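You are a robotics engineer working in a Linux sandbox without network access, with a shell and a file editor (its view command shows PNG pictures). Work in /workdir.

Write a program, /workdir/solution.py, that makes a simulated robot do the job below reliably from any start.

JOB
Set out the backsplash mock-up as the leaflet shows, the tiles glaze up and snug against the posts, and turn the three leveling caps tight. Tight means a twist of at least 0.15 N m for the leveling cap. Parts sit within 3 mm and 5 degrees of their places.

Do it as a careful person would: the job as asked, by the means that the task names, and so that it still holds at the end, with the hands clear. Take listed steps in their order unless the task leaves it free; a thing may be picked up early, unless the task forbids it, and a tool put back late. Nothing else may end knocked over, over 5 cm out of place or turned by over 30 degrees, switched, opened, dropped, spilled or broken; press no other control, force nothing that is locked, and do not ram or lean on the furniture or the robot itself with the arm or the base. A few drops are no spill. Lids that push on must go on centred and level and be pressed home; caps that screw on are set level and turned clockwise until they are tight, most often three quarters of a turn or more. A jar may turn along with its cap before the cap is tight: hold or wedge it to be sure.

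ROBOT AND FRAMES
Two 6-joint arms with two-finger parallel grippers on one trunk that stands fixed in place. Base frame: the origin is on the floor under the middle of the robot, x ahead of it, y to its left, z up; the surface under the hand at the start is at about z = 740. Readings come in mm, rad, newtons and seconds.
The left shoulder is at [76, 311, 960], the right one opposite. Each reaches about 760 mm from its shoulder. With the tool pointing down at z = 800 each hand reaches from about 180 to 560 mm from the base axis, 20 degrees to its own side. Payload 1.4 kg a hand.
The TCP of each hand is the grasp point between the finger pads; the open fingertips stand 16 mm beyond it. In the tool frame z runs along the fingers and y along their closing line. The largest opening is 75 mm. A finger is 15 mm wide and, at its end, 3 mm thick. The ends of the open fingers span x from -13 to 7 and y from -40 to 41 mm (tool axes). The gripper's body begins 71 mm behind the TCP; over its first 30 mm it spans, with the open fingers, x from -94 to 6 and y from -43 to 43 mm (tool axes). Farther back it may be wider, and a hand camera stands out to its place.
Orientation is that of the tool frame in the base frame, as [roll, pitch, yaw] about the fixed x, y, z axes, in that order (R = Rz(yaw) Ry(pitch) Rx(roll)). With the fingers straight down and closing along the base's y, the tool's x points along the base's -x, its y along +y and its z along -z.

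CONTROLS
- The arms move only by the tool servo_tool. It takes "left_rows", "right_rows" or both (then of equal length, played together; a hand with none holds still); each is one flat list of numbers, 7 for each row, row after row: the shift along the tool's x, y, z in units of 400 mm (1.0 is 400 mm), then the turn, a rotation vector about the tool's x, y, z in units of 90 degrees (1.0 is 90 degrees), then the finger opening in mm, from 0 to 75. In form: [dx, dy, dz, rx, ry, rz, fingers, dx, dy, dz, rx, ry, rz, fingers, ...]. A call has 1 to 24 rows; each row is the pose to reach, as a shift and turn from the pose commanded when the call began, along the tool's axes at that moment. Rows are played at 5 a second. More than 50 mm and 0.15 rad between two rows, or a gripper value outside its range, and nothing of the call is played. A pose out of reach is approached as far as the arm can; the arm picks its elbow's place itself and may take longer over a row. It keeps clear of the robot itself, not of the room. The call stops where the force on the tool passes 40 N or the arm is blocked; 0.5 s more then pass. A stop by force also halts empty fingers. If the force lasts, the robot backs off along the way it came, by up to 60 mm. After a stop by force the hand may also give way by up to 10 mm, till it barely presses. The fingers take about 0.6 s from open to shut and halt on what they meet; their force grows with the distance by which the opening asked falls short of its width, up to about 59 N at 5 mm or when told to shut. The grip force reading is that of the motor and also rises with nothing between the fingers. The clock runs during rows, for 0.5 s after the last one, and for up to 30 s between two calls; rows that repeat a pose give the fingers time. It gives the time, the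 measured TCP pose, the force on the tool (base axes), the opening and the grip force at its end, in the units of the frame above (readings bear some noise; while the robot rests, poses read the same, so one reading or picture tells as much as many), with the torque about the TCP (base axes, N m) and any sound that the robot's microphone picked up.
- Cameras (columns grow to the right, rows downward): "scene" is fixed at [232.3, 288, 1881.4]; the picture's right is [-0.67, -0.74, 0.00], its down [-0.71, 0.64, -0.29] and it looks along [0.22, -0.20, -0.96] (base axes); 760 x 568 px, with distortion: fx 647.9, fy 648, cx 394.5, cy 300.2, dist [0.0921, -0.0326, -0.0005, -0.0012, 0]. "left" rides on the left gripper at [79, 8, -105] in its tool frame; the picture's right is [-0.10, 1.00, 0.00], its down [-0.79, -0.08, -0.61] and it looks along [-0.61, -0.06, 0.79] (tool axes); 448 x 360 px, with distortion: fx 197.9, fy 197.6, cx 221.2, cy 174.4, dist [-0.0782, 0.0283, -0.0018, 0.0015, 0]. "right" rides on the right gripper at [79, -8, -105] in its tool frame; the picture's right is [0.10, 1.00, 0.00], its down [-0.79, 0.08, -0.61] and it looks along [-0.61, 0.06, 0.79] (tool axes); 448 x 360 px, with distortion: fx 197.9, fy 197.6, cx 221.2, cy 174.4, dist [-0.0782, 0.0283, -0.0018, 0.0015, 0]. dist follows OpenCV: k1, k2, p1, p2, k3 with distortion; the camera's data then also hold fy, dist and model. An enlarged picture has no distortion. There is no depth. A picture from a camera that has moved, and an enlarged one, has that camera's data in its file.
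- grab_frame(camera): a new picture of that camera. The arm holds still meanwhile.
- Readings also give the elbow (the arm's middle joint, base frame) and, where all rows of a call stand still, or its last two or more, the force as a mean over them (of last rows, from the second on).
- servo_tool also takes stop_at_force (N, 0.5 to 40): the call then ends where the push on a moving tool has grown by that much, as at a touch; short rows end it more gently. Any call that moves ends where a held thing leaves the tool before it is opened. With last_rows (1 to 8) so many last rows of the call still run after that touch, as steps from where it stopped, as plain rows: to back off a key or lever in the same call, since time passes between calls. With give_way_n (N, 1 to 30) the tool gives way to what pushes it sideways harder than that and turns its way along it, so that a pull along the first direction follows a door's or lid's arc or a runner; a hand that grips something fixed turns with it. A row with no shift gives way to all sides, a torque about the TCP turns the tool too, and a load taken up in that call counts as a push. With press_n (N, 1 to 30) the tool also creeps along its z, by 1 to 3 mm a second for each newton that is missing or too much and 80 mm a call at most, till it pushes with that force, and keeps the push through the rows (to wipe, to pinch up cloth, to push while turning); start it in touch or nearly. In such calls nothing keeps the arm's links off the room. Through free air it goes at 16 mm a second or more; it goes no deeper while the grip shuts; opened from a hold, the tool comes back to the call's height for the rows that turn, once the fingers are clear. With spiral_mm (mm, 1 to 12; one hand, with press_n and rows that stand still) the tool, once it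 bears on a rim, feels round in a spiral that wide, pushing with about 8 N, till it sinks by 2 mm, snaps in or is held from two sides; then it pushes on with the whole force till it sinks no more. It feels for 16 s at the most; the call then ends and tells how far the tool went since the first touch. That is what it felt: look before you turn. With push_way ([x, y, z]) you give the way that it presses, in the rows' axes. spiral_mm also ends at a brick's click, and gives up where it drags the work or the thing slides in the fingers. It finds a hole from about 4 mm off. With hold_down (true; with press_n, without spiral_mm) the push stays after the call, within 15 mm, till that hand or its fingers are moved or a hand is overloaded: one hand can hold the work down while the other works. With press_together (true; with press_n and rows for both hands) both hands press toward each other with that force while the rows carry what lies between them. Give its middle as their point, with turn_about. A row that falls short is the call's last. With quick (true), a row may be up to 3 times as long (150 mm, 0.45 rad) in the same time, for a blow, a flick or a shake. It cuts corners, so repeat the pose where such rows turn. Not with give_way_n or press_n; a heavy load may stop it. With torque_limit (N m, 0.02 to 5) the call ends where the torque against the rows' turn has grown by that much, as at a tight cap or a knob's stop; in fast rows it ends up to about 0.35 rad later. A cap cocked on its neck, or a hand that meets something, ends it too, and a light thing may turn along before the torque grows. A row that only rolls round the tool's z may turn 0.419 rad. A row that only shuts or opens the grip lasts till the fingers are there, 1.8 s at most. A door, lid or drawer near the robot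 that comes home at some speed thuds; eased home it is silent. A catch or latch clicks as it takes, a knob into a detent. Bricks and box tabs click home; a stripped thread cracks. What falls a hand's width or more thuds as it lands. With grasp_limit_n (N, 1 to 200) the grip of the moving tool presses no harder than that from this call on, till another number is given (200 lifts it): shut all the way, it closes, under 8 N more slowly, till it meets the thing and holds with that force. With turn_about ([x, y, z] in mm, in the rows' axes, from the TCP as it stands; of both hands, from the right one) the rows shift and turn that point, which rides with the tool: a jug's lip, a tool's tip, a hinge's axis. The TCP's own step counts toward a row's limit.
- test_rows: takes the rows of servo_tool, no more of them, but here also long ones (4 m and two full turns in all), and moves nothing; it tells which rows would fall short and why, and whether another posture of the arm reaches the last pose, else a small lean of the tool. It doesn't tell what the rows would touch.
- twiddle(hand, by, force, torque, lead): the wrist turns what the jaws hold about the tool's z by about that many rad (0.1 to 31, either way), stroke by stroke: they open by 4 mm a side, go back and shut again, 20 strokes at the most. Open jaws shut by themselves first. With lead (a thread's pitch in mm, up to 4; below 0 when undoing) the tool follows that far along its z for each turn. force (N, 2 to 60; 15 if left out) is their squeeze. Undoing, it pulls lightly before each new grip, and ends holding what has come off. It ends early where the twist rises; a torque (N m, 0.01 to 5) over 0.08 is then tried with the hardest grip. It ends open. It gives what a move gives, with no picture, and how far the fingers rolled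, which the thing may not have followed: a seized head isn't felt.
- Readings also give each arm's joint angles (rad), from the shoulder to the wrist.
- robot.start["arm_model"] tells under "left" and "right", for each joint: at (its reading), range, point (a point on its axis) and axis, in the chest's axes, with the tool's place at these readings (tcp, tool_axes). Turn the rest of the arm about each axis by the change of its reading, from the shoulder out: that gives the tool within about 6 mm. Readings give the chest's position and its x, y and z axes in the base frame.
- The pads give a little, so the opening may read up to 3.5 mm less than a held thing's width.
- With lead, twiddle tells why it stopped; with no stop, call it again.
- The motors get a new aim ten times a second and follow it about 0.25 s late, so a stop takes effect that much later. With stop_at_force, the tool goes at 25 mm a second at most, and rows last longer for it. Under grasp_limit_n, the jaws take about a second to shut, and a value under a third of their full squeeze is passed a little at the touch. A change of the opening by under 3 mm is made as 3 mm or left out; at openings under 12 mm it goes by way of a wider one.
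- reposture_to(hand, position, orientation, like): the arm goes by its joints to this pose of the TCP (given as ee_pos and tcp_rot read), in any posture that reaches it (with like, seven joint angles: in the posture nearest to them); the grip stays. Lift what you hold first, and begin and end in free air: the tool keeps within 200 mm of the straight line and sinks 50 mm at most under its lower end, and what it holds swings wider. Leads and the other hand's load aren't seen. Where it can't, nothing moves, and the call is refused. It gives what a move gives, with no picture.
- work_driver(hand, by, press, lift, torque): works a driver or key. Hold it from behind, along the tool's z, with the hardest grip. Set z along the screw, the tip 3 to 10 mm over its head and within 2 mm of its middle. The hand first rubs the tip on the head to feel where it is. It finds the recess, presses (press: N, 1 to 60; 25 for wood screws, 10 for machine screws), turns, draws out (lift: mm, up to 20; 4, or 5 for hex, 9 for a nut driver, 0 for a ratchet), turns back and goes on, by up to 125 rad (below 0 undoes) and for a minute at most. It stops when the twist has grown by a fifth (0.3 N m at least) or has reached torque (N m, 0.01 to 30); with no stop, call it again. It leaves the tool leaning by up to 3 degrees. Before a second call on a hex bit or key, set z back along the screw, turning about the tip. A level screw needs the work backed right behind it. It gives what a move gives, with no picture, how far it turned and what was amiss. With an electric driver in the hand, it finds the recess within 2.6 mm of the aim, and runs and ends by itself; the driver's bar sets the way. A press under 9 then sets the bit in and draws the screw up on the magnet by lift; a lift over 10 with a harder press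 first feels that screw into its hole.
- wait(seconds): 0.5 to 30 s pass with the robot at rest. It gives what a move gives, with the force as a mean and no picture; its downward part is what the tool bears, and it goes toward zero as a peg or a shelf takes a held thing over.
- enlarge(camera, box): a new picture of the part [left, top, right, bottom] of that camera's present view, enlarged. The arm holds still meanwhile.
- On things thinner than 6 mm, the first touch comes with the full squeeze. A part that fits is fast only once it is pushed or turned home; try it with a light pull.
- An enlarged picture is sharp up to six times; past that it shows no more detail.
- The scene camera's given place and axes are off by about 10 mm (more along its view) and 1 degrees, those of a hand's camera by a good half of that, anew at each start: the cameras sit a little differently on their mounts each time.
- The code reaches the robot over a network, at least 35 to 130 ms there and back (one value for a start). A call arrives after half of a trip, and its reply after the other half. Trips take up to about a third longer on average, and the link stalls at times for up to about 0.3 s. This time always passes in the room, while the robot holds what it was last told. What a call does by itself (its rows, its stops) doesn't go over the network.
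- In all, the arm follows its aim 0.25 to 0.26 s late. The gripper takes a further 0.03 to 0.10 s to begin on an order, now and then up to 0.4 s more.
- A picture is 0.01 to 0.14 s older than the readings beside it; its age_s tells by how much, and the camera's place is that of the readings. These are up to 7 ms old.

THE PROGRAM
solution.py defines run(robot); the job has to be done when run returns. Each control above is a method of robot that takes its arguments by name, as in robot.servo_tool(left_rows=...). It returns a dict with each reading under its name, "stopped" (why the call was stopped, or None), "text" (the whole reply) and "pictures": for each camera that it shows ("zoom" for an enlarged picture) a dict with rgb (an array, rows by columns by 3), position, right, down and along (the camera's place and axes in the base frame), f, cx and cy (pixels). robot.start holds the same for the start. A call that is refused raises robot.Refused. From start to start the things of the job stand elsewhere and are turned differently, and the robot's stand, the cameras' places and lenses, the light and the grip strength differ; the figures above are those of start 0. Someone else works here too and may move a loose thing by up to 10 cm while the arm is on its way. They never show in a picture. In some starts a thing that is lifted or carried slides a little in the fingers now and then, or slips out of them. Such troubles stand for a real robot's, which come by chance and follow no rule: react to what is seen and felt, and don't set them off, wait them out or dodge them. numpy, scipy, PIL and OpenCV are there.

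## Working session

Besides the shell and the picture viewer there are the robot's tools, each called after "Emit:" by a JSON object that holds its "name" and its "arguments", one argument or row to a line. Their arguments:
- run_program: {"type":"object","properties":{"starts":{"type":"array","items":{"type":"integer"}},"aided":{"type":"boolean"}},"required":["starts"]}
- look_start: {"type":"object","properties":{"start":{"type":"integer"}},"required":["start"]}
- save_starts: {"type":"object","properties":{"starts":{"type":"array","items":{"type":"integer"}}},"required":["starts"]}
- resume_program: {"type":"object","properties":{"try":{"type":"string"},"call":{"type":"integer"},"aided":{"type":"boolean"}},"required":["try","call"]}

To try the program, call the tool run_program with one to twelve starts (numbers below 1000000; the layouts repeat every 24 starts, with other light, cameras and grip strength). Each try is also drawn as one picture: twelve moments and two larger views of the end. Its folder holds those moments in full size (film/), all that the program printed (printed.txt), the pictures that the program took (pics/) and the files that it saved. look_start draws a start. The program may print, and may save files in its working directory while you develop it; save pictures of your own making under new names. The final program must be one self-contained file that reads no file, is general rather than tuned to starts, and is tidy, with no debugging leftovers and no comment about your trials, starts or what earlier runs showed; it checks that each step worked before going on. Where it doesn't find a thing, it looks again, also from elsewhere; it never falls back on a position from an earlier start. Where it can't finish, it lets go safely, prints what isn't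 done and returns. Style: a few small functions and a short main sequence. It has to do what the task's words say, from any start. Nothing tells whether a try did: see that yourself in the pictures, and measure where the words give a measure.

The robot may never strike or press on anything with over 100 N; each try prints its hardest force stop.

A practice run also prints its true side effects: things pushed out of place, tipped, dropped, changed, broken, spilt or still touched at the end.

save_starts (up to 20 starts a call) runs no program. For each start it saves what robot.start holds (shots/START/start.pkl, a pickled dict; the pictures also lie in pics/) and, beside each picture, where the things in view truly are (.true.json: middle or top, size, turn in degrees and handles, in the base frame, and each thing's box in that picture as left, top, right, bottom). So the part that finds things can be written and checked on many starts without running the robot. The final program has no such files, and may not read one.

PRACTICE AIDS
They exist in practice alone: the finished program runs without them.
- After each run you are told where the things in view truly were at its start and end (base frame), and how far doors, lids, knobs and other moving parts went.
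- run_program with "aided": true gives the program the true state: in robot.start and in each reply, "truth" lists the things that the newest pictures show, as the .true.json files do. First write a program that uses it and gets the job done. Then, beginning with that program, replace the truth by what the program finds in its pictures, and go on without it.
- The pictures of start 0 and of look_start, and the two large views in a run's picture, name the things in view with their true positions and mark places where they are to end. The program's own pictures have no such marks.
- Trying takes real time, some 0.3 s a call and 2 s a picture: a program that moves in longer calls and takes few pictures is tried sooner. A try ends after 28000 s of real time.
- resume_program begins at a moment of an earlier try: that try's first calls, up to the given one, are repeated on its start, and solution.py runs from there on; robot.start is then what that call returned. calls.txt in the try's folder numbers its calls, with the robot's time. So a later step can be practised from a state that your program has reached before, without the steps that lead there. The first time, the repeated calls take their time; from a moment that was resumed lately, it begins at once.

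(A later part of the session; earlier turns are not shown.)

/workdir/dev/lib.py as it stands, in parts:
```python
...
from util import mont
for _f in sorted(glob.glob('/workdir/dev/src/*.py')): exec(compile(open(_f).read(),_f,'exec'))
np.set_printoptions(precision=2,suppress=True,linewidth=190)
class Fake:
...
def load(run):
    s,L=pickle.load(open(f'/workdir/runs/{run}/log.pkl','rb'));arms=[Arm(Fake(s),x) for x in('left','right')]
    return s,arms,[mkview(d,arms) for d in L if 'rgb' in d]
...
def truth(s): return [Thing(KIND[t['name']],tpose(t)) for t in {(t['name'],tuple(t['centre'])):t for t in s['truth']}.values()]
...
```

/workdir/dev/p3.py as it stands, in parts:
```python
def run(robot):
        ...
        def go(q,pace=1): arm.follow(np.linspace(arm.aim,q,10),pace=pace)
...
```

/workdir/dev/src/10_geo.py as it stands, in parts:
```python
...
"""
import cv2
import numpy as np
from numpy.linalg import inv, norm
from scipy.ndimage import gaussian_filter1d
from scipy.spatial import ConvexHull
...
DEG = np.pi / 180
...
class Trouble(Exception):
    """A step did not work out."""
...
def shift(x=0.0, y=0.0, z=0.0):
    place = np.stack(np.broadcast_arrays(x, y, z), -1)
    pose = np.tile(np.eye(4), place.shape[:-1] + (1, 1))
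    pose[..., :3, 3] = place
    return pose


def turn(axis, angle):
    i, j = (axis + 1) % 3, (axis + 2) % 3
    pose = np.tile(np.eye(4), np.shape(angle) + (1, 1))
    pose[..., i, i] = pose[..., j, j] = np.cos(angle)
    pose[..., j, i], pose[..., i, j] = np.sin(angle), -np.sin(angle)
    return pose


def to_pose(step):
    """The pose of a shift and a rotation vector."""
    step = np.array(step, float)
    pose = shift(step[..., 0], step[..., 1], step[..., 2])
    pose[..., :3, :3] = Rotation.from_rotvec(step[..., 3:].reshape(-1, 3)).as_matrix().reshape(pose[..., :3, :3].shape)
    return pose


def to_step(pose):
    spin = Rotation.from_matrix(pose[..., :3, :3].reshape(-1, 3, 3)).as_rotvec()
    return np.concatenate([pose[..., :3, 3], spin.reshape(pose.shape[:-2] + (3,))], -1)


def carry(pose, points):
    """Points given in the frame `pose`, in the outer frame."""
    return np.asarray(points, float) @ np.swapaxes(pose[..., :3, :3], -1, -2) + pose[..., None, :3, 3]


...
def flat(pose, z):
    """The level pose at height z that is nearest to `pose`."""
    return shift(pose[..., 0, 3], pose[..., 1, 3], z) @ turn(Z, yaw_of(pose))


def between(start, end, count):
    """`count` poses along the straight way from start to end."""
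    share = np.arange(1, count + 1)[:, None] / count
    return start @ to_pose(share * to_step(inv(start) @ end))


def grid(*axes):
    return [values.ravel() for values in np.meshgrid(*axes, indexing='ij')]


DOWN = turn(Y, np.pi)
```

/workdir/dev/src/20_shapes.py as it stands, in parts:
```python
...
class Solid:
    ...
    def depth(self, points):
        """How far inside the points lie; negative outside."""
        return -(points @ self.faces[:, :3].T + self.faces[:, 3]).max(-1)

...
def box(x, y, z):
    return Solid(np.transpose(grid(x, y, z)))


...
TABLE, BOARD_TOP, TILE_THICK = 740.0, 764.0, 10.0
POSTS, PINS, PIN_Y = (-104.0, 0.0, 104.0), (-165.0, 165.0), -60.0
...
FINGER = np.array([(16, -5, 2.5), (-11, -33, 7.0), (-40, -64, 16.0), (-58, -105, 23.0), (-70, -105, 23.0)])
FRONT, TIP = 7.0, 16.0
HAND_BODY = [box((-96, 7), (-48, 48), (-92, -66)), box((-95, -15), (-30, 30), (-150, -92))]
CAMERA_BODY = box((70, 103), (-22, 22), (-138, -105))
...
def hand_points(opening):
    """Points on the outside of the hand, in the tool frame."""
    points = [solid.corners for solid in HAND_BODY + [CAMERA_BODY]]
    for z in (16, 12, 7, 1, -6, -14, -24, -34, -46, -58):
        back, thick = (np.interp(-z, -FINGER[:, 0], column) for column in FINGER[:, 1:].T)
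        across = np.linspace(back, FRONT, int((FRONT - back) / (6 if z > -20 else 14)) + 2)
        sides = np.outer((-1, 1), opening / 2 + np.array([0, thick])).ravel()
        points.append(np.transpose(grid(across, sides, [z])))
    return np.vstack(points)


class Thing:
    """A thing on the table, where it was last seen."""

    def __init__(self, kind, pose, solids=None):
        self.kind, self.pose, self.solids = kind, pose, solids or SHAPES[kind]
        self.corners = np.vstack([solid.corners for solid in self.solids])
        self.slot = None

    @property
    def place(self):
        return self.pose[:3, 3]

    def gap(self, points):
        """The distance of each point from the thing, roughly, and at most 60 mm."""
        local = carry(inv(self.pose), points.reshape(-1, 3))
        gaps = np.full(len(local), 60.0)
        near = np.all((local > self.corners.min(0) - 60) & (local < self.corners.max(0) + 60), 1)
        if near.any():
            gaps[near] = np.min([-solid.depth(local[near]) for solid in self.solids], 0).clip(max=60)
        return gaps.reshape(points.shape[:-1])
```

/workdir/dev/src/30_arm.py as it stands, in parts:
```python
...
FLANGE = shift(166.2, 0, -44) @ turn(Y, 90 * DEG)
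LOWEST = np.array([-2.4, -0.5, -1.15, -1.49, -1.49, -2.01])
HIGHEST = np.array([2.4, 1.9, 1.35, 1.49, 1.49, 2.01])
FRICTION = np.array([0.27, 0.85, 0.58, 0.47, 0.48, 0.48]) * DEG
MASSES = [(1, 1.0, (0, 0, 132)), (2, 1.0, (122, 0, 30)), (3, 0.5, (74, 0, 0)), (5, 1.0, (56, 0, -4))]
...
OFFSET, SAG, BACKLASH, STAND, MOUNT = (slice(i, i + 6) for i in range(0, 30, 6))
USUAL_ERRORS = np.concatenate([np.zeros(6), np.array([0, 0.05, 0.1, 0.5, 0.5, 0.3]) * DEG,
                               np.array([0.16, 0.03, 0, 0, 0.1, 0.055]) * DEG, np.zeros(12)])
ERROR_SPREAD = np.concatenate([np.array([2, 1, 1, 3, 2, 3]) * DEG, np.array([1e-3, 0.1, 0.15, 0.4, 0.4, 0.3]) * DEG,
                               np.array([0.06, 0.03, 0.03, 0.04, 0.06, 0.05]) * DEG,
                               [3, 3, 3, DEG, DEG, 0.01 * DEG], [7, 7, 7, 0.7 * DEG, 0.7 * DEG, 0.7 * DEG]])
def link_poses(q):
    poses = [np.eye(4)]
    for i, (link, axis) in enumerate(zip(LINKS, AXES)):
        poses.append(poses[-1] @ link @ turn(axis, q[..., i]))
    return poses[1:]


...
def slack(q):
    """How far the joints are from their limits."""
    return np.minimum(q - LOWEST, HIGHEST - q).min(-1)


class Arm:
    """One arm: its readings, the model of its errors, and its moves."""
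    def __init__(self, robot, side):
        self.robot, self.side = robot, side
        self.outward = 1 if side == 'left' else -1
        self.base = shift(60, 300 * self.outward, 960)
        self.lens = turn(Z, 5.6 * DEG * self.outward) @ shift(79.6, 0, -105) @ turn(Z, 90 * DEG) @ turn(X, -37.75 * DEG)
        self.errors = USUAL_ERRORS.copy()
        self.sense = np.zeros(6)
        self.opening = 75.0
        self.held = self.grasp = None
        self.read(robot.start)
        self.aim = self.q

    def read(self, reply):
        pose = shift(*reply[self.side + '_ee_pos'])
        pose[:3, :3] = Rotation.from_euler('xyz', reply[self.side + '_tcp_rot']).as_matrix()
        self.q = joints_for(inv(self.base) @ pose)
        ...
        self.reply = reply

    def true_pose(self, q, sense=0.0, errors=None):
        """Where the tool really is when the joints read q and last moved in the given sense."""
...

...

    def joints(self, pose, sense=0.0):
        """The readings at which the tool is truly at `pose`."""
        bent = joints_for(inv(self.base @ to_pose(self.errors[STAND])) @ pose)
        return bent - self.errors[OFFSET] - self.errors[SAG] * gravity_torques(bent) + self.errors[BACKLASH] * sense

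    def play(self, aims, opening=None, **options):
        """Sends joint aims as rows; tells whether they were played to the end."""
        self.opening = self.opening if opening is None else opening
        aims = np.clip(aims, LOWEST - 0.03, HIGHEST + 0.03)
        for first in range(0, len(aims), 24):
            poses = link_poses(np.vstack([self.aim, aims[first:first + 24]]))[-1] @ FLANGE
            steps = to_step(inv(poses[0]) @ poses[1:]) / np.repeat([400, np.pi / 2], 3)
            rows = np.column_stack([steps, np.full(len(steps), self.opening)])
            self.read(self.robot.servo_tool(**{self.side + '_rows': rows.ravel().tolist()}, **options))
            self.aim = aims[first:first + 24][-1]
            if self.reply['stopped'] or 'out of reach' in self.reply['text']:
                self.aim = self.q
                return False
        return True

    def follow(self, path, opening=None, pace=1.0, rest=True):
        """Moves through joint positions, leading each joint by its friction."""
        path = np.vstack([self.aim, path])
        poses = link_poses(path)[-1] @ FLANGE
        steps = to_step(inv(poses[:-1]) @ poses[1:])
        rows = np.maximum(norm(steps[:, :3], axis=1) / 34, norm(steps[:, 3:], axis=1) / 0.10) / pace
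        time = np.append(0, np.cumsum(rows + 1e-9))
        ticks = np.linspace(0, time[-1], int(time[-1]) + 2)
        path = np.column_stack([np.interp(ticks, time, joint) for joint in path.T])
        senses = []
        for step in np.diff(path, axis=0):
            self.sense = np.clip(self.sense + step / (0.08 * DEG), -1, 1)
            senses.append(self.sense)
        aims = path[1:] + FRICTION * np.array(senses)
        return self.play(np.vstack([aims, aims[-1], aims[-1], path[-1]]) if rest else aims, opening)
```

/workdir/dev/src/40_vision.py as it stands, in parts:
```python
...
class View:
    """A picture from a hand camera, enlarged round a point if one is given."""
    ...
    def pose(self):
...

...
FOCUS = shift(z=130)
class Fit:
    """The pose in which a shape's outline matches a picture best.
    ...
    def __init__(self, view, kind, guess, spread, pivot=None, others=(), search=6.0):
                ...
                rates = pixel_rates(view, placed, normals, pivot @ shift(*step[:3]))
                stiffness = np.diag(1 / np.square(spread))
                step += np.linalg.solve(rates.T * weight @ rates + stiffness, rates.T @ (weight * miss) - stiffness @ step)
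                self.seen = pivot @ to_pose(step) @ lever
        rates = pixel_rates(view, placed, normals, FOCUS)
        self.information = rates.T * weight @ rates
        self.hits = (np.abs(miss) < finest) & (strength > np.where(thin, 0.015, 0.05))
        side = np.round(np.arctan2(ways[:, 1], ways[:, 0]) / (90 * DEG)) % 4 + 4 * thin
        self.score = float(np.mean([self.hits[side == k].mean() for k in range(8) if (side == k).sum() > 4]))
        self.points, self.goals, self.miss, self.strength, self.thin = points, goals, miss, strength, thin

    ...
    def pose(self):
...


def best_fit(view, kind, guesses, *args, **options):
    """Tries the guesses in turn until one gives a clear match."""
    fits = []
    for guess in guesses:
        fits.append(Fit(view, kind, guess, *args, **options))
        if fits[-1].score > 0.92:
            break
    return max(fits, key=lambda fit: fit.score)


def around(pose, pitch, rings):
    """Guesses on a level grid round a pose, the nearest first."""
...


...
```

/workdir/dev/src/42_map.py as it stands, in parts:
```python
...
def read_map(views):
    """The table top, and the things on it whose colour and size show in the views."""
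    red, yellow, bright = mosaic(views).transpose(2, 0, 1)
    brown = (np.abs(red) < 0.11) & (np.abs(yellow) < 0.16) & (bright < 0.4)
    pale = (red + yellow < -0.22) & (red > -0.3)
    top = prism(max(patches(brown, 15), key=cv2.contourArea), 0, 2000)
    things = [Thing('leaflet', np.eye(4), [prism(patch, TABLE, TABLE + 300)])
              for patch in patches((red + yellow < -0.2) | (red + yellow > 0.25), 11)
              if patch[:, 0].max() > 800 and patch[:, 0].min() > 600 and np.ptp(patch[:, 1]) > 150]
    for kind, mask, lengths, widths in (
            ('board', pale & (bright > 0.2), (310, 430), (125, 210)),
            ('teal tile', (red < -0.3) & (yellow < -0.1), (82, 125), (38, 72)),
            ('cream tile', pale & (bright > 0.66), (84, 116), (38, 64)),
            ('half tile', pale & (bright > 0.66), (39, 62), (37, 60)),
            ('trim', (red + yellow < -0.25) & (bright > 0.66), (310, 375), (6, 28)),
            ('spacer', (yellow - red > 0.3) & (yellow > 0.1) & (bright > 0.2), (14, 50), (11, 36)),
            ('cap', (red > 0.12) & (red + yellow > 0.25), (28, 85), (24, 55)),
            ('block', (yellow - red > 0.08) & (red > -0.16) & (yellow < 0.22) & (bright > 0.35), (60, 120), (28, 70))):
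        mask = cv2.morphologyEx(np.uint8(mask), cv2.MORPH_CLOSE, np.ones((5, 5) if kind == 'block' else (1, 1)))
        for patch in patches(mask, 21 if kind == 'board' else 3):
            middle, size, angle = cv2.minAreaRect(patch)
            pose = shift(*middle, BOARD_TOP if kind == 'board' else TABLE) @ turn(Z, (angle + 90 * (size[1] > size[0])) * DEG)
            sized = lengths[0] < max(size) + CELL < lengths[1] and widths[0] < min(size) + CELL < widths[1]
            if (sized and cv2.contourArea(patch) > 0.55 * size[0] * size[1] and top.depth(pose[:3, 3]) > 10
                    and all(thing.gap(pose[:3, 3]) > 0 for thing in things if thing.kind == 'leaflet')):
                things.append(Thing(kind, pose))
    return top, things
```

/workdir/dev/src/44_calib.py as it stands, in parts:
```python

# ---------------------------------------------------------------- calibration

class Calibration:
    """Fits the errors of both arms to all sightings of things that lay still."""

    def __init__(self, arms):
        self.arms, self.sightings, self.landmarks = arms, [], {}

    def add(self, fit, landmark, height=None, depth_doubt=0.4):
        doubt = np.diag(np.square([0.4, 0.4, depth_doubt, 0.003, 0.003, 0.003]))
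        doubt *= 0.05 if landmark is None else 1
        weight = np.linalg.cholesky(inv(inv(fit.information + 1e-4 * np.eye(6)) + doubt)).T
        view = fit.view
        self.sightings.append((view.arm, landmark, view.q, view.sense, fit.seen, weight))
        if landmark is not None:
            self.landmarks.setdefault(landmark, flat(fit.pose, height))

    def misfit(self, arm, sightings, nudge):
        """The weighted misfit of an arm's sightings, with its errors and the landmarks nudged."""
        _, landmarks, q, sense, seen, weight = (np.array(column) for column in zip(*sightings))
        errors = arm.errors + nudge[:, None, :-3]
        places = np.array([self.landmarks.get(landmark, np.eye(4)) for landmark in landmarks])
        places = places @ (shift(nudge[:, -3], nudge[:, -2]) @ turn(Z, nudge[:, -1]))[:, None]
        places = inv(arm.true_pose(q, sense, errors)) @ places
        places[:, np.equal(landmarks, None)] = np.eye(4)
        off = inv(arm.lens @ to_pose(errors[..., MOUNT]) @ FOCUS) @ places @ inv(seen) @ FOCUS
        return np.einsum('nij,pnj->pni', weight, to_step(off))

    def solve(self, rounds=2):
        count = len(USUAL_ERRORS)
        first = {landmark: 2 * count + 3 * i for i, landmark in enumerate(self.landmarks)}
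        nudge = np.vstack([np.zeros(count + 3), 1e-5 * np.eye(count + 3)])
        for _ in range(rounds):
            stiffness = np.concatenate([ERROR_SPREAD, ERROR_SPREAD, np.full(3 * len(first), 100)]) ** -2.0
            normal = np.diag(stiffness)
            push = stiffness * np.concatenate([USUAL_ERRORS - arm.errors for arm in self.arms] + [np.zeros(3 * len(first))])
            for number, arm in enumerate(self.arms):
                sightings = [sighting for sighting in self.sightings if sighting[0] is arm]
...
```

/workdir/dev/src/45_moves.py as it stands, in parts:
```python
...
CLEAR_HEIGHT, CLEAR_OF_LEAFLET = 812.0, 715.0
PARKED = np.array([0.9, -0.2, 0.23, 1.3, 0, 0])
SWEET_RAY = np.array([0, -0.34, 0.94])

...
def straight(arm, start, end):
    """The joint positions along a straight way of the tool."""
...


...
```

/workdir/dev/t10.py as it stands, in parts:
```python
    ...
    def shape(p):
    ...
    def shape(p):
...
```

```bash
cd /workdir/dev; python3 - <<'E'
s=open('src/30_arm.py').read()
a=s.index("    def follow(self")
s=s[:a]+'''    def follow(self, path, opening=None, pace=1.0, relax=True, **options):
        """Moves through joint positions, leading each joint by its friction and its backlash."""
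        backlash = self.errors[BACKLASH]
        path = np.vstack([self.q - backlash * self.sense, path])
        poses = link_poses(path)[-1] @ FLANGE
        steps = to_step(inv(poses[:-1]) @ poses[1:])
        rows = np.maximum(norm(steps[:, :3], axis=1) / 30, norm(steps[:, 3:], axis=1) / 0.095) / pace
        rows *= 1 + 8 * np.maximum(STIFF_ELBOW - path[1:, 2], 0) * min(pace, 1)
        time = np.append(0, np.cumsum(rows + 1e-9))
        ticks = np.linspace(0, time[-1], int(time[-1]) + 2)
        path = np.column_stack([np.interp(ticks, time, joint) for joint in path.T])
        aims, heading = [], 0
        for step, q in zip(np.diff(path, axis=0) / (0.08 * DEG), path[1:]):
            self.sense, heading = np.clip(self.sense + step, -1, 1), np.clip(heading + step, -1, 1)
            aims.append(q + backlash * self.sense + FRICTION * heading)
        aims += [aims[-1]] * 2 + [aims[-1] - FRICTION * heading] * relax
        done = self.play(np.array(aims), opening, **options)
        if path[:, 2].min() < STIFF_ELBOW - 0.15:
            self.read(self.robot.wait(seconds=1.2))
        return done

    def glide(self, *poses, pace=0.3, **options):
        """Moves the tool along straight lines through the poses."""
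        starts = (self.pose,) + poses
        return self.follow(np.vstack([self.joints(straight(*ends)) for ends in zip(starts, poses)]), pace=pace, **options)

    def settle_at(self, pose, within=0.8, tries=4):
        """Glides to a pose in free air, and again until the readings agree."""
        for _ in range(tries):
            self.glide(pose)
            self.aim = self.aim + np.clip(0.3 * (self.q - self.aim), -0.1 * DEG, 0.1 * DEG)
            if norm(self.pose[:3, 3] - pose[:3, 3]) < within:
                break

    def grip(self, opening, **options):
        self.play(self.aim[None], opening, **options)

'''
s=s.replace("FRICTION = ","STIFF_ELBOW = -0.7\nFRICTION = ",1)
s=s.replace('''    def joints(self, pose, sense=0.0):
        """The readings at which the tool is truly at `pose`."""''','''    def joints(self, pose):
        """The readings, backlash aside, at which the tool is truly at `pose`."""''').replace(" + self.errors[BACKLASH] * sense\n\n    def play","\n\n    def play")
open('src/30_arm.py','w').write(s)

s=open('src/10_geo.py').read()
a=s.index("def between(");b=s.index("def grid(")
s=s[:a]+'''def straight(start, end):
    """Poses along the straight way from start to end."""
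    step = to_step(inv(start) @ end)
    count = int(norm(step[:3]) / 10 + norm(step[3:]) / 0.1) + 2
    return start @ to_pose(np.arange(1, count + 1)[:, None] / count * step)


'''+s[b:]
open('src/10_geo.py','w').write(s)

s=open('src/40_vision.py').read()
s=s.replace("""        self.score = float(np.mean([self.hits[side == k].mean() for k in range(8) if (side == k).sum() > 4]))
""","""        merit = self.hits * (1 - 0.3 * np.abs(miss) / finest)
        self.score = float(np.mean([merit[side == k].mean() for k in range(8) if (side == k).sum() > 4] or 0))
""").replace("fits[-1].score > 0.92","fits[-1].score > enough").replace("def best_fit(view, kind, guesses, *args, **options):","def best_fit(view, kind, guesses, *args, enough=0.88, **options):")
s=s.replace("    return max(fits, key=lambda fit: fit.score)","    return max(fits, key=lambda fit: fit.score)")
open('src/40_vision.py','w').write(s)

open('src/44_calib.py','w').write('''
# ---------------------------------------------------------------- calibration

def misfits(arm, fits, board, changes):
    """The weighted misfit of an arm's sightings of the board, for each change of its errors and of the board's place."""
    q, sense, seen, information = (np.array(column) for column in zip(*[
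        (fit.view.q, fit.view.sense, fit.seen, fit.information) for fit in fits]))
    doubt = inv(information + 1e-4 * np.eye(6)) + np.diag(np.square([0.4, 0.4, 0.4, 0.003, 0.003, 0.003]))
    errors = arm.errors + changes[:, None, :-3]
    boards = board @ shift(changes[:, -3], changes[:, -2]) @ turn(Z, changes[:, -1])
    cameras = arm.true_pose(q, sense, errors) @ arm.lens @ to_pose(errors[..., MOUNT])
    off = to_step(inv(cameras @ FOCUS) @ boards[:, None] @ inv(seen) @ FOCUS)
    return np.einsum('nji,pnj->npi', np.linalg.cholesky(inv(doubt)), off)


def calibrate(arms, fits, board):
    """Improves the errors of both arms and the pose of the board so that all sightings agree."""
    count = len(USUAL_ERRORS)
    changes = np.vstack([np.zeros(count + 3), 1e-5 * np.eye(count + 3)])
    stiffness = np.concatenate([ERROR_SPREAD, ERROR_SPREAD, np.full(3, 100)]) ** -2.0
    for _ in range(3):
        normal = np.diag(stiffness)
        push = stiffness * np.concatenate([USUAL_ERRORS - arm.errors for arm in arms] + [np.zeros(3)])
        for number, arm in enumerate(arms):
            own = [fit for fit in fits if fit.view.arm is arm]
            free = np.append(np.arange(count) + number * count, 2 * count + np.arange(3))
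            for miss, *changed in misfits(arm, own, board.pose, changes) if own else []:
                rates = (np.array(changed) - miss) / 1e-5
                weight = 1 / (1 + miss @ miss / 25)
                normal[np.ix_(free, free)] += weight * rates @ rates.T
                push[free] -= weight * rates @ miss
        change = np.linalg.solve(normal, push)
        for number, arm in enumerate(arms):
            arm.errors = arm.errors + change[number * count:(number + 1) * count]
        board.pose = board.pose @ shift(*change[-3:-1]) @ turn(Z, change[-1])

''')
E
rm src/45_moves.py; cat > src/50_bench.py <<'E'

# ---------------------------------------------------------------- the bench

PARKED = np.array([0.9, -0.2, 0.23, 1.3, 0, 0])
SWEET_RAY = np.array([0, -0.34, 0.94])
GOOD = 0.78

# Views of the board for the calibration: lean, roll, spin, distance, and a shift along the board.
CALIBRATION_VIEWS = [(5, 0, 0, 260, 0), (35, 0, 0, 230, 50), (-10, 0, 0, 190, -50), (30, 0, 60, 220, 0),
                     (0, 0, 95, 190, 50), (10, -25, 80, 200, -50), (15, -25, 0, 210, 0), (15, 25, 0, 210, 50),
                     (10, 25, -80, 200, -50), (0, 0, -95, 190, 0), (30, 0, -60, 220, 50)]


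def outer_points(arm):
    """Points of the hand and of what it holds, in the tool frame."""
    points = hand_points(arm.opening)
    if arm.held is None:
        return points
    along = np.linspace(-1, 1, 9)[:, None, None] ** (1, 0, 0)
    return np.vstack([points, carry(arm.grasp, (along * arm.held.corners).reshape(-1, 3))])


class Bench:
    """The arms and what is known of the table."""

    def __init__(self, robot):
        self.arms = [Arm(robot, 'left'), Arm(robot, 'right')]
        self.top, self.board, self.things = None, None, []

    def all_but(self, *things):
        return [thing for thing in self.things if thing not in things]

    def nearest_arm(self, point):
        return min(self.arms, key=lambda arm: norm(point[:2] - arm.base[:2, 3]))

    def clearance(self, points, *ignored):
        """The least distance of each set of points from the table and the things on it."""
        return np.min([points[..., 2] - TABLE] + [thing.gap(points) for thing in self.all_but(*ignored)], 0).min(-1)

    def headroom(self, points):
        """How far each set of points lies above the height at which it can pass over everything."""
        floor = np.full(points.shape[:-1], TABLE + (48 if self.board else 85))
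        if self.board:
            over = np.all(np.abs(carry(inv(self.board.pose), points)[..., :2]) < (225, 120), -1)
            floor[over] = BOARD_TOP + (58 if any(thing.slot for thing in self.things if thing.kind == 'cap') else 48)
        return (points[..., 2] - floor).min(-1)

    def travel(self, arm, q, opening=None):
        """Rises clear of everything, swings over and comes down at the joint position q."""
        for other in self.arms:
            if other is not arm and np.abs(other.q - other.parked).max() > 0.1 and q is not arm.parked:
                self.travel(other, other.parked)
        points = outer_points(arm)
        poses = arm.true_pose(np.linspace(arm.q, q, 24))
        placed = carry(poses, points)
        limit = min([thing.corners[:, 0].min() - 25 for thing in self.things if thing.kind == 'leaflet'], default=700)
        over = shift(-np.maximum(placed[..., 0].max(1) - max(limit, placed[[0, -1], :, 0].max()), 0)) @ poses
        rise = maximum_filter1d(np.maximum(-self.headroom(carry(over, points)), 0), 5)
        over = shift(z=rise) @ over
        path = arm.joints(np.vstack([straight(poses[0], over[0]), over, straight(over[-1], poses[-1])]))
        if not arm.follow(np.clip(path, LOWEST, HIGHEST), opening):
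            raise Trouble('the %s arm was stopped on its way' % arm.side)

    def face(self, arm, point, lean=0, roll=0, spin=0, distance=200):
        """Brings the camera to look at a point, leaning out farther if it must; tells whether it could."""
        away = np.asarray(point) - arm.base[:3, 3]
        tools = (turn(Z, np.arctan2(away[1], away[0])) @ turn(Y, -np.arange(lean, 62, 4) * DEG)
                 @ turn(X, roll * DEG) @ turn(Z, spin * DEG) @ DOWN)
        tools[:, :3, 3] = point - carry(tools @ arm.camera, [SWEET_RAY * distance])[:, 0]
        q, placed = arm.joints(tools), carry(tools, outer_points(arm))
        fine = (slack(q) > 0) & (q[:, 2] > STIFF_ELBOW) & (self.headroom(placed) > -8) & (self.clearance(placed) > 20)
        if fine.any():
            self.travel(arm, q[fine.argmax()], None if arm.held else 75)
        return fine.any()

    def survey(self, sideways=1):
        """Pictures of the whole table."""
        views = []
        for arm in self.arms:
            for azimuth in np.array([42, 21, 0, -21, -42]) * DEG * arm.outward:
                point = carry(flat(arm.base, TABLE) @ turn(Z, azimuth), [(440, 0, 0)])[0]
                if self.face(arm, point, 0, 15 * arm.outward * sideways, -90 * arm.outward * sideways, 330):
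                    views.append(View(arm))
        return views

    def take_stock(self):
        """Finds the board, calibrates the arms on it, and finds the parts."""
        views = []
        for sideways in (1, -1, 0):
            views += self.survey(sideways)
            self.top, self.things = read_map(views)
            self.board = next((thing for thing in self.things if thing.kind == 'board'), None)
            if self.board:
                break
        else:
            raise Trouble('the board was not found')
        fits = []
        for arm in self.arms[::-1]:
            for lean, roll, spin, distance, aside in CALIBRATION_VIEWS:
                along = np.clip(carry(inv(self.board.pose), [arm.base[:3, 3]])[0, 0], -60, 60) + aside
                if self.face(arm, carry(self.board.pose, [(along, 0, 0)])[0], lean, roll, spin, distance):
                    views.append(View(arm))
                    fit = self.find_board(views[-1], either_way=not fits)
                    if fit.score > GOOD:
                        self.board.pose = self.board.pose if fits else flat(fit.pose, BOARD_TOP)
                        fits.append(fit)
                        calibrate(self.arms, fits, self.board)
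            if sum(fit.view.arm is arm for fit in fits) < 4:
                raise Trouble('the %s camera could not measure the board' % arm.side)
        self.top, things = read_map(views)
        self.things = [self.board] + [thing for thing in things if thing.kind != 'board']

    def find_board(self, view, either_way=False):
        return max((best_fit(view, 'board', around(self.board.pose @ turn(Z, angle), 20, 2), [20, 20, 15, 0.06, 0.06, 0.06],
                             pivot=view.tool, search=15) for angle in (0, np.pi)[:1 + either_way]), key=lambda fit: fit.score)

    def measure_board(self, view, spread=2.0):
        """Updates the board, and with it all that lies on it, from a picture; tells whether that worked."""
        screens = [thing for thing in self.things if thing.slot or thing is view.arm.held]
        for scale in (1, 4):
            fit = Fit(view, 'board', self.board.pose, scale * spread * np.array([1, 1, 1, 0.003, 0.003, 0.004]),
                      pivot=flat(view.tool, BOARD_TOP), others=screens, search=4 * scale)
            if fit.score > GOOD:
                for thing in screens:
                    if thing.slot:
                        thing.pose = fit.pose @ inv(self.board.pose) @ thing.pose
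                self.board.pose = fit.pose
                return True
        return False

    def close_up(self, arm, thing):
        middle = carry(thing.pose, [thing.corners.mean(0)])[0]
        distance = norm(middle - (arm.pose @ arm.camera)[:3, 3])
        return View(arm, middle, np.clip(0.85 * distance / (norm(np.ptp(thing.corners, axis=0)) / 2 + 22), 1, 4))

    def measure(self, arm, thing, afresh=False):
        """Updates a thing that lies about from a close picture; tells whether it was there."""
        view = self.close_up(arm, thing)
        guesses = resting_poses(thing) if afresh else [thing.pose]
        spread = [8, 8, 2.0, 0.015, 0.015, 0.25 if afresh else 0.1]
        fit = best_fit(view, thing.kind, guesses, spread, others=self.all_but(thing), search=10 if afresh else 7, enough=2)
        if fit.score > GOOD:
            thing.pose, thing.measured = fit.pose, True
        return fit.score > GOOD

    def measure_held(self, arm, view=None):
        """Updates how the held thing sits in the fingers; tells whether it showed there."""
        arm.held.pose = arm.pose @ arm.grasp
        view = view or self.close_up(arm, arm.held)
        for scale in (1, 3):
            fit = Fit(view, arm.held.kind, arm.held.pose, scale * np.array([2, 1, 1.5, 0.01, 0.03, 0.01]),
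                      pivot=view.tool @ shift(z=10), search=4 * scale)
            if fit.score > GOOD:
                arm.held.pose, arm.grasp = fit.pose, arm.camera @ fit.seen
                return True
        return False


ON_ITS_SIDE = shift(0, 0, 9.0) @ turn(X, 106 * DEG) @ shift(z=-12.5)


def resting_poses(thing):
    """The ways in which a thing may lie that look alike on the map."""
    level = flat(thing.pose, thing.place[2])
    if thing.kind == 'spacer':
        level = flat(thing.pose @ shift(z=12.5), TABLE)
        return [*(level @ turn(Z, np.arange(6) * 30 * DEG)), *(level @ turn(Z, np.arange(12) * 30 * DEG) @ ON_ITS_SIDE)]
    return level @ turn(Z, np.array([0, 90] if thing.kind == 'half tile' else [0]) * DEG)

E
python3 - <<'E'
import os;os.chdir('/workdir/dev')
s=open('src/10_geo.py').read().replace("import gaussian_filter1d","import gaussian_filter1d, maximum_filter1d");open('src/10_geo.py','w').write(s)
s=open('src/30_arm.py').read().replace("        self.errors = USUAL","        self.parked = np.array([0.9 * self.outward, -0.2, 0.23, 1.3, 0, 0])\n        self.errors = USUAL");open('src/30_arm.py','w').write(s)
s=open('src/50_bench.py').read().replace("PARKED = np.array([0.9, -0.2, 0.23, 1.3, 0, 0])\n","");open('src/50_bench.py','w').write(s)
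s=open('src/20_shapes.py').read().replace("        self.slot = None\n","        self.slot, self.measured = None, False\n");open('src/20_shapes.py','w').write(s)
E
cat > src/60_plan.py <<'E'

# ---------------------------------------------------------------- planning

class Slot:
    """Where a part belongs on the board, and the offset from which it slides in."""

    def __init__(self, kind, x, y, z=0.0, yaw=0, entry=(0, 0)):
        self.kind, self.seat, self.entry = kind, shift(x, y, z) @ turn(Z, yaw * DEG), shift(*entry)

    def __str__(self):
        return 'the %s at (%.0f, %.0f) on the board' % (self.kind, *self.seat[:2, 3])


FAR_ROW = ([Slot('half tile', 129.8 * side, 26.8, entry=(5 * side, 5)) for side in (-1, 1)]
           + [Slot('teal tile', 52 * side, 26.8, entry=(0, 14)) for side in (-1, 1)])
NEAR_ROW = [Slot('cream tile', 0, -26.8, entry=(0, -20))] + [Slot('teal tile', 104.7 * side, -26.8, entry=(0, -20)) for side in (-1, 1)]
SPACERS = [Slot('spacer', 52.3 * side, -30, 1.7, yaw=90) for side in (-1, 1)]
TRIM = Slot('trim', 0, PIN_Y)
CAPS = [Slot('cap', x, 0, TILE_THICK) for x in POSTS]

# How each part is taken: the hand's turns and shifts, the height of the fingertips over the part's
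# underside, and the openings for taking it and for letting it go.
Grip = namedtuple('Grip', 'spins shifts height wide narrow')
FULL_TILE = Grip((0, 180), (-30, -15, 0, 15, 30), 2.5, 69, 61)
GRIPS = {
    'teal tile': FULL_TILE,
    'cream tile': FULL_TILE,
    'half tile': Grip((0, 90, 180, 270), (-12, -6, 0, 6, 12), 2.5, 69, 60),
    'trim': Grip((0, 180), range(-120, 121, 20), 5.0, 34, 24),
    'spacer': Grip((0, 90, 180, 270), (0,), 13.0, 30, 27),
    'cap': Grip(range(0, 360, 15), (0,), 15.0, 46, 38),
}
LEANS = np.arange(-30, 51, 5)


def hand_poses(spin, along, lean, roll, height, opening):
    """Tool poses with the fingertips at the origin, the lowest of them at the given height."""
    tools = turn(Z, spin * DEG) @ shift(along) @ turn(Y, -lean * DEG) @ turn(X, roll * DEG) @ DOWN @ shift(z=-11)
    tips = np.transpose(grid(FINGER[:1, 1].tolist() + [FRONT], (-opening / 2, opening / 2), [TIP]))
    return shift(z=height - carry(tools, tips)[..., 2].min(-1)) @ tools


def grasps(kind):
    """Tool poses in the part's frame, and what each of them costs."""
    grip = GRIPS[kind]
    spin, along, lean = grid(grip.spins, grip.shifts, LEANS)
    cost = np.abs(lean - 5) / 60 + np.abs(along) / (60 if kind == 'trim' else 45) + (kind == 'spacer') * (spin % 180) / 90
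    return hand_poses(spin, along, lean, 0, grip.height, 0), cost


def strain(arm, tools):
    """What it costs the arm to take up the poses: more near the limits of its joints, endless beyond."""
    q = arm.joints(tools)
    room = slack(q)
    return np.where(room > 0.05, 3 * np.maximum(0.3 - room, 0) + 3 * np.maximum(STIFF_ELBOW + 0.2 - q[..., 2], 0), np.inf)


def effort(bench, arm, tools, opening, *ignored):
    """The strain of the poses, and more where the hand comes near something."""
    cost = strain(arm, tools)
    fine = np.isfinite(cost)
    if fine.any():
        gap = bench.clearance(carry(shift(z=3) @ tools[fine], hand_points(opening)), *ignored)
        cost[fine] += np.where(gap > 3.4, np.maximum(5.5 - gap, 0) / 2, np.inf)
    return cost


def seatings(bench, slot):
    """The poses, in the board's frame, in which a part can be brought to its slot, and their costs."""
    tilts = (0, 5, 10, 15) if slot in FAR_ROW else (0,)
    tilt, spin = grid(tilts, np.arange(0, 360, 15 if slot.kind == 'cap' else 180))
    return slot.seat @ shift(y=-25) @ turn(X, tilt * DEG) @ shift(y=25) @ turn(Z, spin * DEG), tilt / 6


def placing_costs(bench, arm, thing, slot, tools):
    """The cost of each seating with each of the grasps."""
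    seats, cost = seatings(bench, slot)
    lifted = shift(z=5.5 * (slot is TRIM))
    return cost[:, None] + np.max([effort(bench, arm, (bench.board.pose @ offset @ lifted @ seats)[:, None] @ tools,
                                          GRIPS[slot.kind].narrow, thing) for offset in (np.eye(4), slot.entry)], 0)


def free_spots(bench, thing):
    """Poses on the table at which the thing can be put down for a new grasp."""
    x, y, yaw = grid(np.arange(290, 600, 40), np.arange(-480, 481, 40), np.arange(0, 180, 180 if thing.kind == 'cap' else 20))
    spots = shift(x, y, TABLE) @ turn(Z, yaw * DEG)
    along = np.linspace(-1, 1, 9)[:, None, None] ** (1, 0, 0)
    points = carry(spots, np.unique((along * thing.corners * (1, 1, 0)).reshape(-1, 3).round(-1), axis=0) + (0, 0, 8))
    room = np.min([other.gap(points).min(1) for other in bench.all_but(thing)], 0)
    return spots[(room > 32) & (bench.top.depth(points).min(1) > 20) & (points[..., 0].min(1) > 235)]


Plan = namedtuple('Plan', 'cost thing arm grasp spot')


def plan_move(bench, thing, slot):
    """The best way to take the thing: to its slot, or to a spot from which it can go there."""
    tools, cost = grasps(thing.kind)
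    wide = GRIPS[thing.kind].wide
    taking = [cost + effort(bench, arm, thing.pose @ tools, wide, thing) for arm in bench.arms]
    placing = [placing_costs(bench, arm, thing, slot, tools).min(0) for arm in bench.arms]
    plans = [Plan((take + place).min(), thing, arm, tools[(take + place).argmin()], None)
             for arm, take, place in zip(bench.arms, taking, placing)]
    if min(plan.cost for plan in plans) > 2.5 + np.min(taking) + np.min(cost + placing):
        spots = free_spots(bench, thing)
        costs = [[via(arm, spots, tools, ends) for arm, ends in zip(bench.arms, both)] for both in (taking, cost + placing)]
        totals = np.min(costs, 1).sum(0)
        for i in np.argsort(totals)[:min(12, np.isfinite(totals).sum())]:
            there = np.array([effort(bench, arm, spots[i] @ tools, wide, thing) for arm in bench.arms])
            number, best = np.unravel_index((taking + there).argmin(), there.shape)
            total = 2 + (taking + there).min() + (there + cost + placing).min()
            plans.append(Plan(total, thing, bench.arms[number], tools[best], spots[i]))
    return min(plans, key=lambda plan: plan.cost)


def via(arm, spots, tools, costs):
    """For each spot, the least cost of a grasp that also works there."""
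    best = np.argsort(costs)[:min(24, np.isfinite(costs).sum())]
    if len(best) == 0 or len(spots) == 0:
        return np.full(len(spots), np.inf)
    return (strain(arm, spots[:, None] @ tools[best]) + costs[best]).min(1)

E
sed -i 's/^import cv2$/from collections import namedtuple\n\nimport cv2/' src/10_geo.py
cat > t16.py <<'E'
from lib import *
import time
def offline(k):
    s=pickle.load(open(f'/workdir/shots/{k}/start.pkl','rb'));b=Bench(Fake(s));T={}
    for c in('scene','left','right'):
        d=json.load(open(f'/workdir/shots/{k}/pics/000_{c}.true.json'));d=d if isinstance(d,list) else d.get('things',d)
        for t in d:T[(t['name'],tuple(t['centre']))]=t
    b.things=truth({'truth':list(T.values())});b.board=[t for t in b.things if t.kind=='board'][0]
    for t in b.things:
        if t.kind=='spacer':t.pose=t.pose@turn(Z,90*DEG)
    b.things.append(Thing('block',shift(*(b.board.place[:2]+(40,-255)),740)))
    y=b.board.place[1];b.top=box((200,900),(y-620,y+620),(0,2000));return b
def desc(g):
    z=g[:3,2];return f'{np.degrees(np.arctan2(-g[2,0],-z[2])):.0f}/{norm(g[:2,3]+11*z[:2]):.0f}'
if __name__=='__main__':
  for k in map(int,sys.argv[1:]):
    b=offline(k);t0=time.time();out=[]
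    for slot in FAR_ROW+NEAR_ROW+SPACERS+[TRIM]+CAPS:
        p=min((plan_move(b,t,slot) for t in b.things if t.kind==slot.kind and not t.slot),key=lambda p:p.cost);t=p.thing
        o=f'{slot.kind[:4]}:'
        if not np.isfinite(p.cost):
            o+=f'FAR{min(norm(t.place[:2]-a.base[:2,3]) for a in b.arms):.0f}'
            tools,c=grasps(t.kind);o+=f'[{min((c+placing_costs(b,a,t,slot,tools).min(0)).min() for a in b.arms):.1f}]'
        else:
            o+=f'{p.arm.side[0]}{p.cost:.1f}({desc(p.grasp)})'
            if p.spot is not None:
                t.pose=p.spot;p=plan_move(b,t,slot);o+=f'>{t.place[0]:.0f},{t.place[1]:.0f}>{p.arm.side[0]}{p.cost:.1f}({desc(p.grasp)})'+('' if p.spot is None else '!!')
            c=placing_costs(b,p.arm,t,slot,p.grasp[None])[:,0];tl=seatings(b,slot)[1][c.argmin()]*6
            if tl:o+=f'T{tl:.0f}'
        t.pose=b.board.pose@slot.seat;t.slot=slot;out.append(o)
    print(k,round(time.time()-t0),' '.join(out))
E
python3 t16.py 0 1 2 3 4 5 > /tmp/a.txt & python3 t16.py 6 7 8 9 10 11 > /tmp/b.txt; wait; cat /tmp/a.txt /tmp/b.txt
```

```text
Still running in the background as job /tmp/bash_jobs.1000/b45336282e41 (pid 3174).
```

```bash
cat /tmp/a.txt /tmp/b.txt; top -bn1 | head -12; kill -- -$(cat /tmp/bash_jobs.1000/b45336282e41/pid); sleep 1; cd /workdir/dev; cat > t17.py <<'E'
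from t16 import *
import cProfile,pstats
b=offline(0)
t=[t for t in b.things if t.kind=='half tile'][1]
cProfile.run('plan_move(b,t,FAR_ROW[0])','/tmp/prof');pstats.Stats('/tmp/prof').sort_stats('tottime').print_stats(8)
E
OMP_NUM_THREADS=1 timeout 200 python3 t17.py | tail -16
```

```text
top - 15:36:37 up  2:27,  0 users,  load average: 3.80, 3.29, 1.91
Tasks: 84 total, 3 running, 81 sleep, 0 d-sleep, 0 stopped, 0 zombie
%Cpu(s): 97.6 us,  2.4 sy,  0.0 ni,  0.0 id,  0.0 wa,  0.0 hi,  0.0 si,  0.0 st 
MiB Mem :   3984.7 total,   3188.2 free,    791.2 used,    226.6 buff/cache     
MiB Swap:      0.0 total,      0.0 free,      0.0 used.   3193.5 avail Mem 

  PID USER      PR  NI    VIRT    RES    SHR S  %CPU  %MEM     TIME+ COMMAND
 3183 agent     20   0  706924 333516  48368 R  99.6   8.2   9:36.21 python3.13
 3184 agent     20   0  572668 200172  48328 R  99.6   4.9   9:36.42 python3.13
    1 root      10 -10   65824  13476  10128 S   0.0   0.3   0:28.94 process_a+
    2 root      20   0       0      0      0 S   0.0   0.0   0:00.00 kthreadd
    3 root      20   0       0      0      0 S   0.0   0.0   0:00.00 pool_work+
         113436 function calls in 4.227 seconds

   Ordered by: internal time
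   List reduced from 176 to 8 due to restriction <8>

   ncalls  tottime  percall  cumtime  percall filename:lineno(function)
     2932    1.439    0.000    1.439    0.000 {method 'reduce' of 'numpy.ufunc' objects}
      460    1.078    0.002    1.912    0.004 /workdir/dev/src/20_shapes.py:19(depth)
      420    0.818    0.002    3.851    0.009 /workdir/dev/src/20_shapes.py:100(gap)
      946    0.623    0.001    0.627    0.001 /workdir/dev/src/10_geo.py:54(carry)
       33    0.023    0.001    0.040    0.001 /workdir/dev/src/30_arm.py:22(link_poses)
       33    0.015    0.000    0.143    0.004 /workdir/dev/src/30_arm.py:29(gravity_torques)
```

```bash
cd /workdir/dev; python3 - <<'E'
s=open('src/20_shapes.py').read()
a=s.index("    def gap(self")
s=s[:a]+'''    @property
    def points(self):
        """Its corners, and more points along its length."""
        return (np.linspace(-1, 1, 9)[:, None, None] ** (1, 0, 0) * self.corners).reshape(-1, 3)


class Relief:
    """The height of the table and of the things on it, millimetre by millimetre."""

    ORIGIN, SIZE = np.array([100, -800]), np.array([800, 1600])

    def __init__(self, things):
        heights = np.full(self.SIZE[::-1], TABLE, np.float32)
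        for corners in sorted((carry(thing.pose, solid.corners) for thing in things for solid in thing.solids),
                              key=lambda corners: corners[:, 2].max()):
            hull = cv2.convexHull(np.int32((corners[:, :2] - self.ORIGIN).round()))
            cv2.fillConvexPoly(heights, hull, float(corners[:, 2].max()))
        self.grown = {0: heights}

    def clearance(self, points, margin):
        """How far each set of points lies above all that is within the margin of it, sideways."""
        if margin not in self.grown:
            shape = cv2.MORPH_ELLIPSE if margin < 12 else cv2.MORPH_RECT
            self.grown[margin] = cv2.dilate(self.grown[0], cv2.getStructuringElement(shape, (2 * margin + 1,) * 2))
        cells = np.clip(points[..., :2] - self.ORIGIN + 0.5, 0, self.SIZE - 1).astype(int)
        return (points[..., 2] - self.grown[margin][cells[..., 1], cells[..., 0]]).min(-1)

'''
s=s.replace("HAND_BODY = [box((-96, 7), (-48, 48), (-92, -66)), box((-95, -15), (-30, 30), (-150, -92))]","HAND_BODY = [box((-96, 7), (-48, 48), (-92, -66)), box((-95, -15), (-30, 30), (-150, -92))]")
s=s.replace("    points = [solid.corners for solid in HAND_BODY + [CAMERA_BODY]]\n","    points = [solid.corners + 4 * np.sign(solid.corners - solid.corners.mean(0)) for solid in HAND_BODY + [CAMERA_BODY]]\n    points += [(corners[:, None] + corners[None]).reshape(-1, 3) / 2 for corners in points]\n")
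s=s.replace("    return np.vstack(points)\n","    return np.unique(np.vstack(points), axis=0)\n")
open('src/20_shapes.py','w').write(s)
s=open('src/42_map.py').read().replace("thing.gap(pose[:3, 3]) > 0","thing.solids[0].depth(pose[:3, 3] + (0, 0, 9)) < 0");open('src/42_map.py','w').write(s)
s=open('src/50_bench.py').read()
a=s.index("    def clearance(");b=s.index("    def headroom(")
s=s[:a]+s[b:]
a=s.index("    points = hand_points(arm.opening)\n");b=s.index("class Bench")
s=s[:a]+"    return np.vstack([hand_points(arm.opening)] + ([carry(arm.grasp, arm.held.points)] if arm.held else []))\n\n\n"+s[b:]
s=s.replace("""& (self.headroom(placed) > -8) & (self.clearance(placed) > 20)""","""& (self.headroom(placed) > -8)
        fine &= Relief(self.all_but(arm.held)).clearance(placed, 20) > 0""")
open('src/50_bench.py','w').write(s)
s=open('src/60_plan.py').read()
a=s.index("def effort(");b=s.index("def seatings")
s=s[:a]+'''def effort(relief, arm, tools, opening):
    """The strain of the poses, and more where the hand comes near something."""
    cost = strain(arm, tools)
    fine = np.isfinite(cost)
    points = carry(tools[fine], hand_points(opening))
    cost[fine] += np.where(relief.clearance(points, 2) > -0.5, 0.6 * (relief.clearance(points, 7) < -0.5), np.inf)
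    return cost


'''+s[b:]
s=s.replace("def seatings(bench, slot)","def seatings(slot)").replace("seatings(bench, slot)","seatings(slot)")
s=s.replace("def placing_costs(bench, arm, thing, slot, tools):","def placing_costs(relief, arm, board, slot, tools):")
s=s.replace("""    lifted = shift(z=5.5 * (slot is TRIM))
    return cost[:, None] + np.max([effort(bench, arm, (bench.board.pose @ offset @ lifted @ seats)[:, None] @ tools,
                                          GRIPS[slot.kind].narrow, thing) for offset in (np.eye(4), slot.entry)], 0)
""","""    seats = shift(z=6 * (slot is TRIM)) @ seats
    offsets = [slot.entry] if slot in NEAR_ROW else [slot.entry, np.eye(4)] if slot in FAR_ROW else [np.eye(4)]
    return cost[:, None] + np.max([effort(relief, arm, (board.pose @ offset @ seats)[:, None] @ tools, GRIPS[slot.kind].narrow)
                                   for offset in offsets], 0)
""")
a=s.index("def free_spots");b=s.index("Plan = ")
s=s[:a]+'''def free_spots(relief, top, thing):
    """Poses on the table at which the thing can be put down for a new grasp."""
    x, y, yaw = grid(np.arange(290, 600, 40), np.arange(-480, 481, 40), np.arange(0, 180, 180 if thing.kind == 'cap' else 20))
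    spots = shift(x, y, TABLE) @ turn(Z, yaw * DEG)
    points = carry(spots, np.unique((thing.points * (1, 1, 0)).round(-1), axis=0) + (0, 0, 4))
    return spots[(relief.clearance(points, 28) > 0) & (top.depth(points).min(1) > 20) & (points[..., 0].min(1) > 235)]


'''+s[b:]
s=s.replace("    wide = GRIPS[thing.kind].wide\n","    wide, relief = GRIPS[thing.kind].wide, Relief(bench.all_but(thing))\n")
s=s.replace("effort(bench, arm, thing.pose @ tools, wide, thing)","effort(relief, arm, thing.pose @ tools, wide)").replace("placing_costs(bench, arm, thing, slot, tools).min(0)","placing_costs(relief, arm, bench.board, slot, tools).min(0)").replace("free_spots(bench, thing)","free_spots(relief, bench.top, thing)").replace("effort(bench, arm, spots[i] @ tools, wide, thing)","effort(relief, arm, spots[i] @ tools, wide)")
open('src/60_plan.py','w').write(s)
s=open('t16.py').read().replace("placing_costs(b,a,t,slot","placing_costs(Relief(b.all_but(t)),a,b.board,slot").replace("placing_costs(b,p.arm,t,slot","placing_costs(Relief(b.all_but(t)),p.arm,b.board,slot").replace("seatings(b,slot)","seatings(slot)").replace("' '.join(out))","' '.join(out),flush=True)");open('t16.py','w').write(s)
E
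export OMP_NUM_THREADS=1; timeout 250 python3 t16.py 0 1 2 3 4 5 > /tmp/a.txt 2>&1 & timeout 250 python3 t16.py 6 7 8 9 10 11 > /tmp/b.txt 2>&1; wait; cat /tmp/a.txt /tmp/b.txt
```

```text
0 6 half:r2.3(15/0)>290,160>l0.1(5/0) half:r1.7(50/12) teal:l0.4(30/0) teal:l1.1(35/0) crea:l0.4(0/15) teal:l0.5(-5/15) teal:l1.8(45/15) spac:r0.7(30/0) spac:r1.1(45/0) trim:l0.0(5/0) cap:r0.6(40/0) cap:r0.3(25/0) cap:r0.0(5/0)
1 4 half:r1.4(40/12) half:r0.3(25/0) teal:l0.4(30/0) teal:l1.8(35/15) crea:l0.8(10/30) teal:l0.9(40/15) teal:FAR601[0.5] spac:r0.5(35/0) spac:r0.8(50/0) trim:r0.0(5/0) cap:r0.3(25/0) cap:r0.0(5/0) cap:r0.0(5/0)
2 7 half:r0.6(30/6) half:r0.0(5/0) teal:r0.2(20/0) teal:l2.0(5/0)>290,-120>r0.0(5/0) crea:l0.8(35/15) teal:l0.7(10/0) teal:l2.2(40/30) spac:r0.0(5/0) spac:FAR696[0.0] trim:FAR577[0.0] cap:r0.2(15/0) cap:r0.0(5/0) cap:r0.0(5/0)
3 6 half:r0.6(35/6) half:FAR730[0.4] teal:r0.0(5/0) teal:l2.0(5/0)>290,80>r0.0(5/0) crea:r1.8(35/15) teal:FAR561[0.5] teal:FAR685[0.7] spac:r0.0(5/0) spac:r0.0(5/0) trim:FAR659[0.0] cap:r0.0(5/0) cap:r0.0(5/0) cap:r0.1(5/0)
4 6 half:r1.0(35/6) half:r0.3(25/0) teal:r0.4(30/0) teal:r0.6(40/0) crea:r0.8(35/15) teal:l0.8(10/30) teal:l2.3(45/30) spac:r0.0(5/0) spac:r1.7(45/0) trim:FAR628[0.0] cap:r0.2(20/0) cap:r0.0(5/0) cap:r0.0(5/0)
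5 7 half:r0.6(35/6) half:r0.8(35/6) teal:r0.4(30/0) teal:l2.1(5/0)>290,-120>r0.1(10/0) crea:l0.8(35/15) teal:l0.6(5/0) teal:FAR563[0.4] spac:r0.0(5/0) spac:r0.1(10/0) trim:l3.1(50/80) cap:r0.2(20/0) cap:r0.0(5/0) cap:r0.0(5/0)
6 6 half:r2.0(5/0)>290,40>l0.0(5/0) half:r0.2(15/0) teal:l0.0(5/0) teal:l0.3(25/0) crea:l0.4(0/15) teal:l0.7(10/0) teal:l0.8(30/15) spac:l0.5(-5/0) spac:r0.5(35/0) trim:FAR642[0.0] cap:l0.0(5/0) cap:l0.0(5/0) cap:r0.0(5/0)
7 5 half:r0.6(35/6) half:FAR710[0.0] teal:l0.6(40/0) teal:l2.2(5/0)>290,-120>r0.2(-5/0) crea:l0.8(35/15) teal:l2.0(5/0) teal:FAR591[0.4] spac:r0.7(45/0) spac:r2.4(45/0) trim:r3.3(45/80) cap:r0.3(20/0) cap:r0.0(5/0) cap:r0.0(5/0)
8 5 half:r2.0(5/0)>290,-40>l0.0(5/0) half:r2.8(50/12) teal:l0.0(5/0) teal:l0.4(30/0) crea:l0.4(0/15) teal:l0.5(0/15) teal:l1.4(35/30) spac:l0.0(5/0) spac:r0.2(15/0) trim:l2.5(40/80) cap:l0.0(5/0) cap:r0.4(30/0) cap:r0.2(0/0)
9 5 half:r2.2(5/0)>370,40>l0.2(20/0) half:r1.0(50/0) teal:l1.7(50/0) teal:l3.6(35/0)T10 crea:l0.8(15/30) teal:l1.9(50/30) teal:FAR586[0.7] spac:l0.3(20/0) spac:r0.3(25/0) trim:FAR700[0.2] cap:l0.2(20/0) cap:r0.5(35/0) cap:r0.3(20/0)
10 7 half:r2.0(5/0)>290,40>l0.0(5/0) half:r0.3(20/0) teal:l0.2(20/0) teal:l0.7(35/0) crea:l0.4(0/15) teal:l0.5(-5/15) teal:l0.9(40/15) spac:l0.2(20/0) spac:r1.9(50/0) trim:FAR638[0.0] cap:l0.0(5/0) cap:r0.4(30/0) cap:r0.2(20/0)
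11 6 half:r1.6(50/12) half:FAR700[0.0] teal:l1.6(45/0) teal:l2.2(5/0)>370,80>r0.2(15/0) crea:l0.8(30/15) teal:l0.6(5/0) teal:l1.7(45/15) spac:r0.5(35/0) spac:r0.6(40/0) trim:FAR634[0.0] cap:r0.4(25/0) cap:r0.0(5/0) cap:r0.0(5/0)
```

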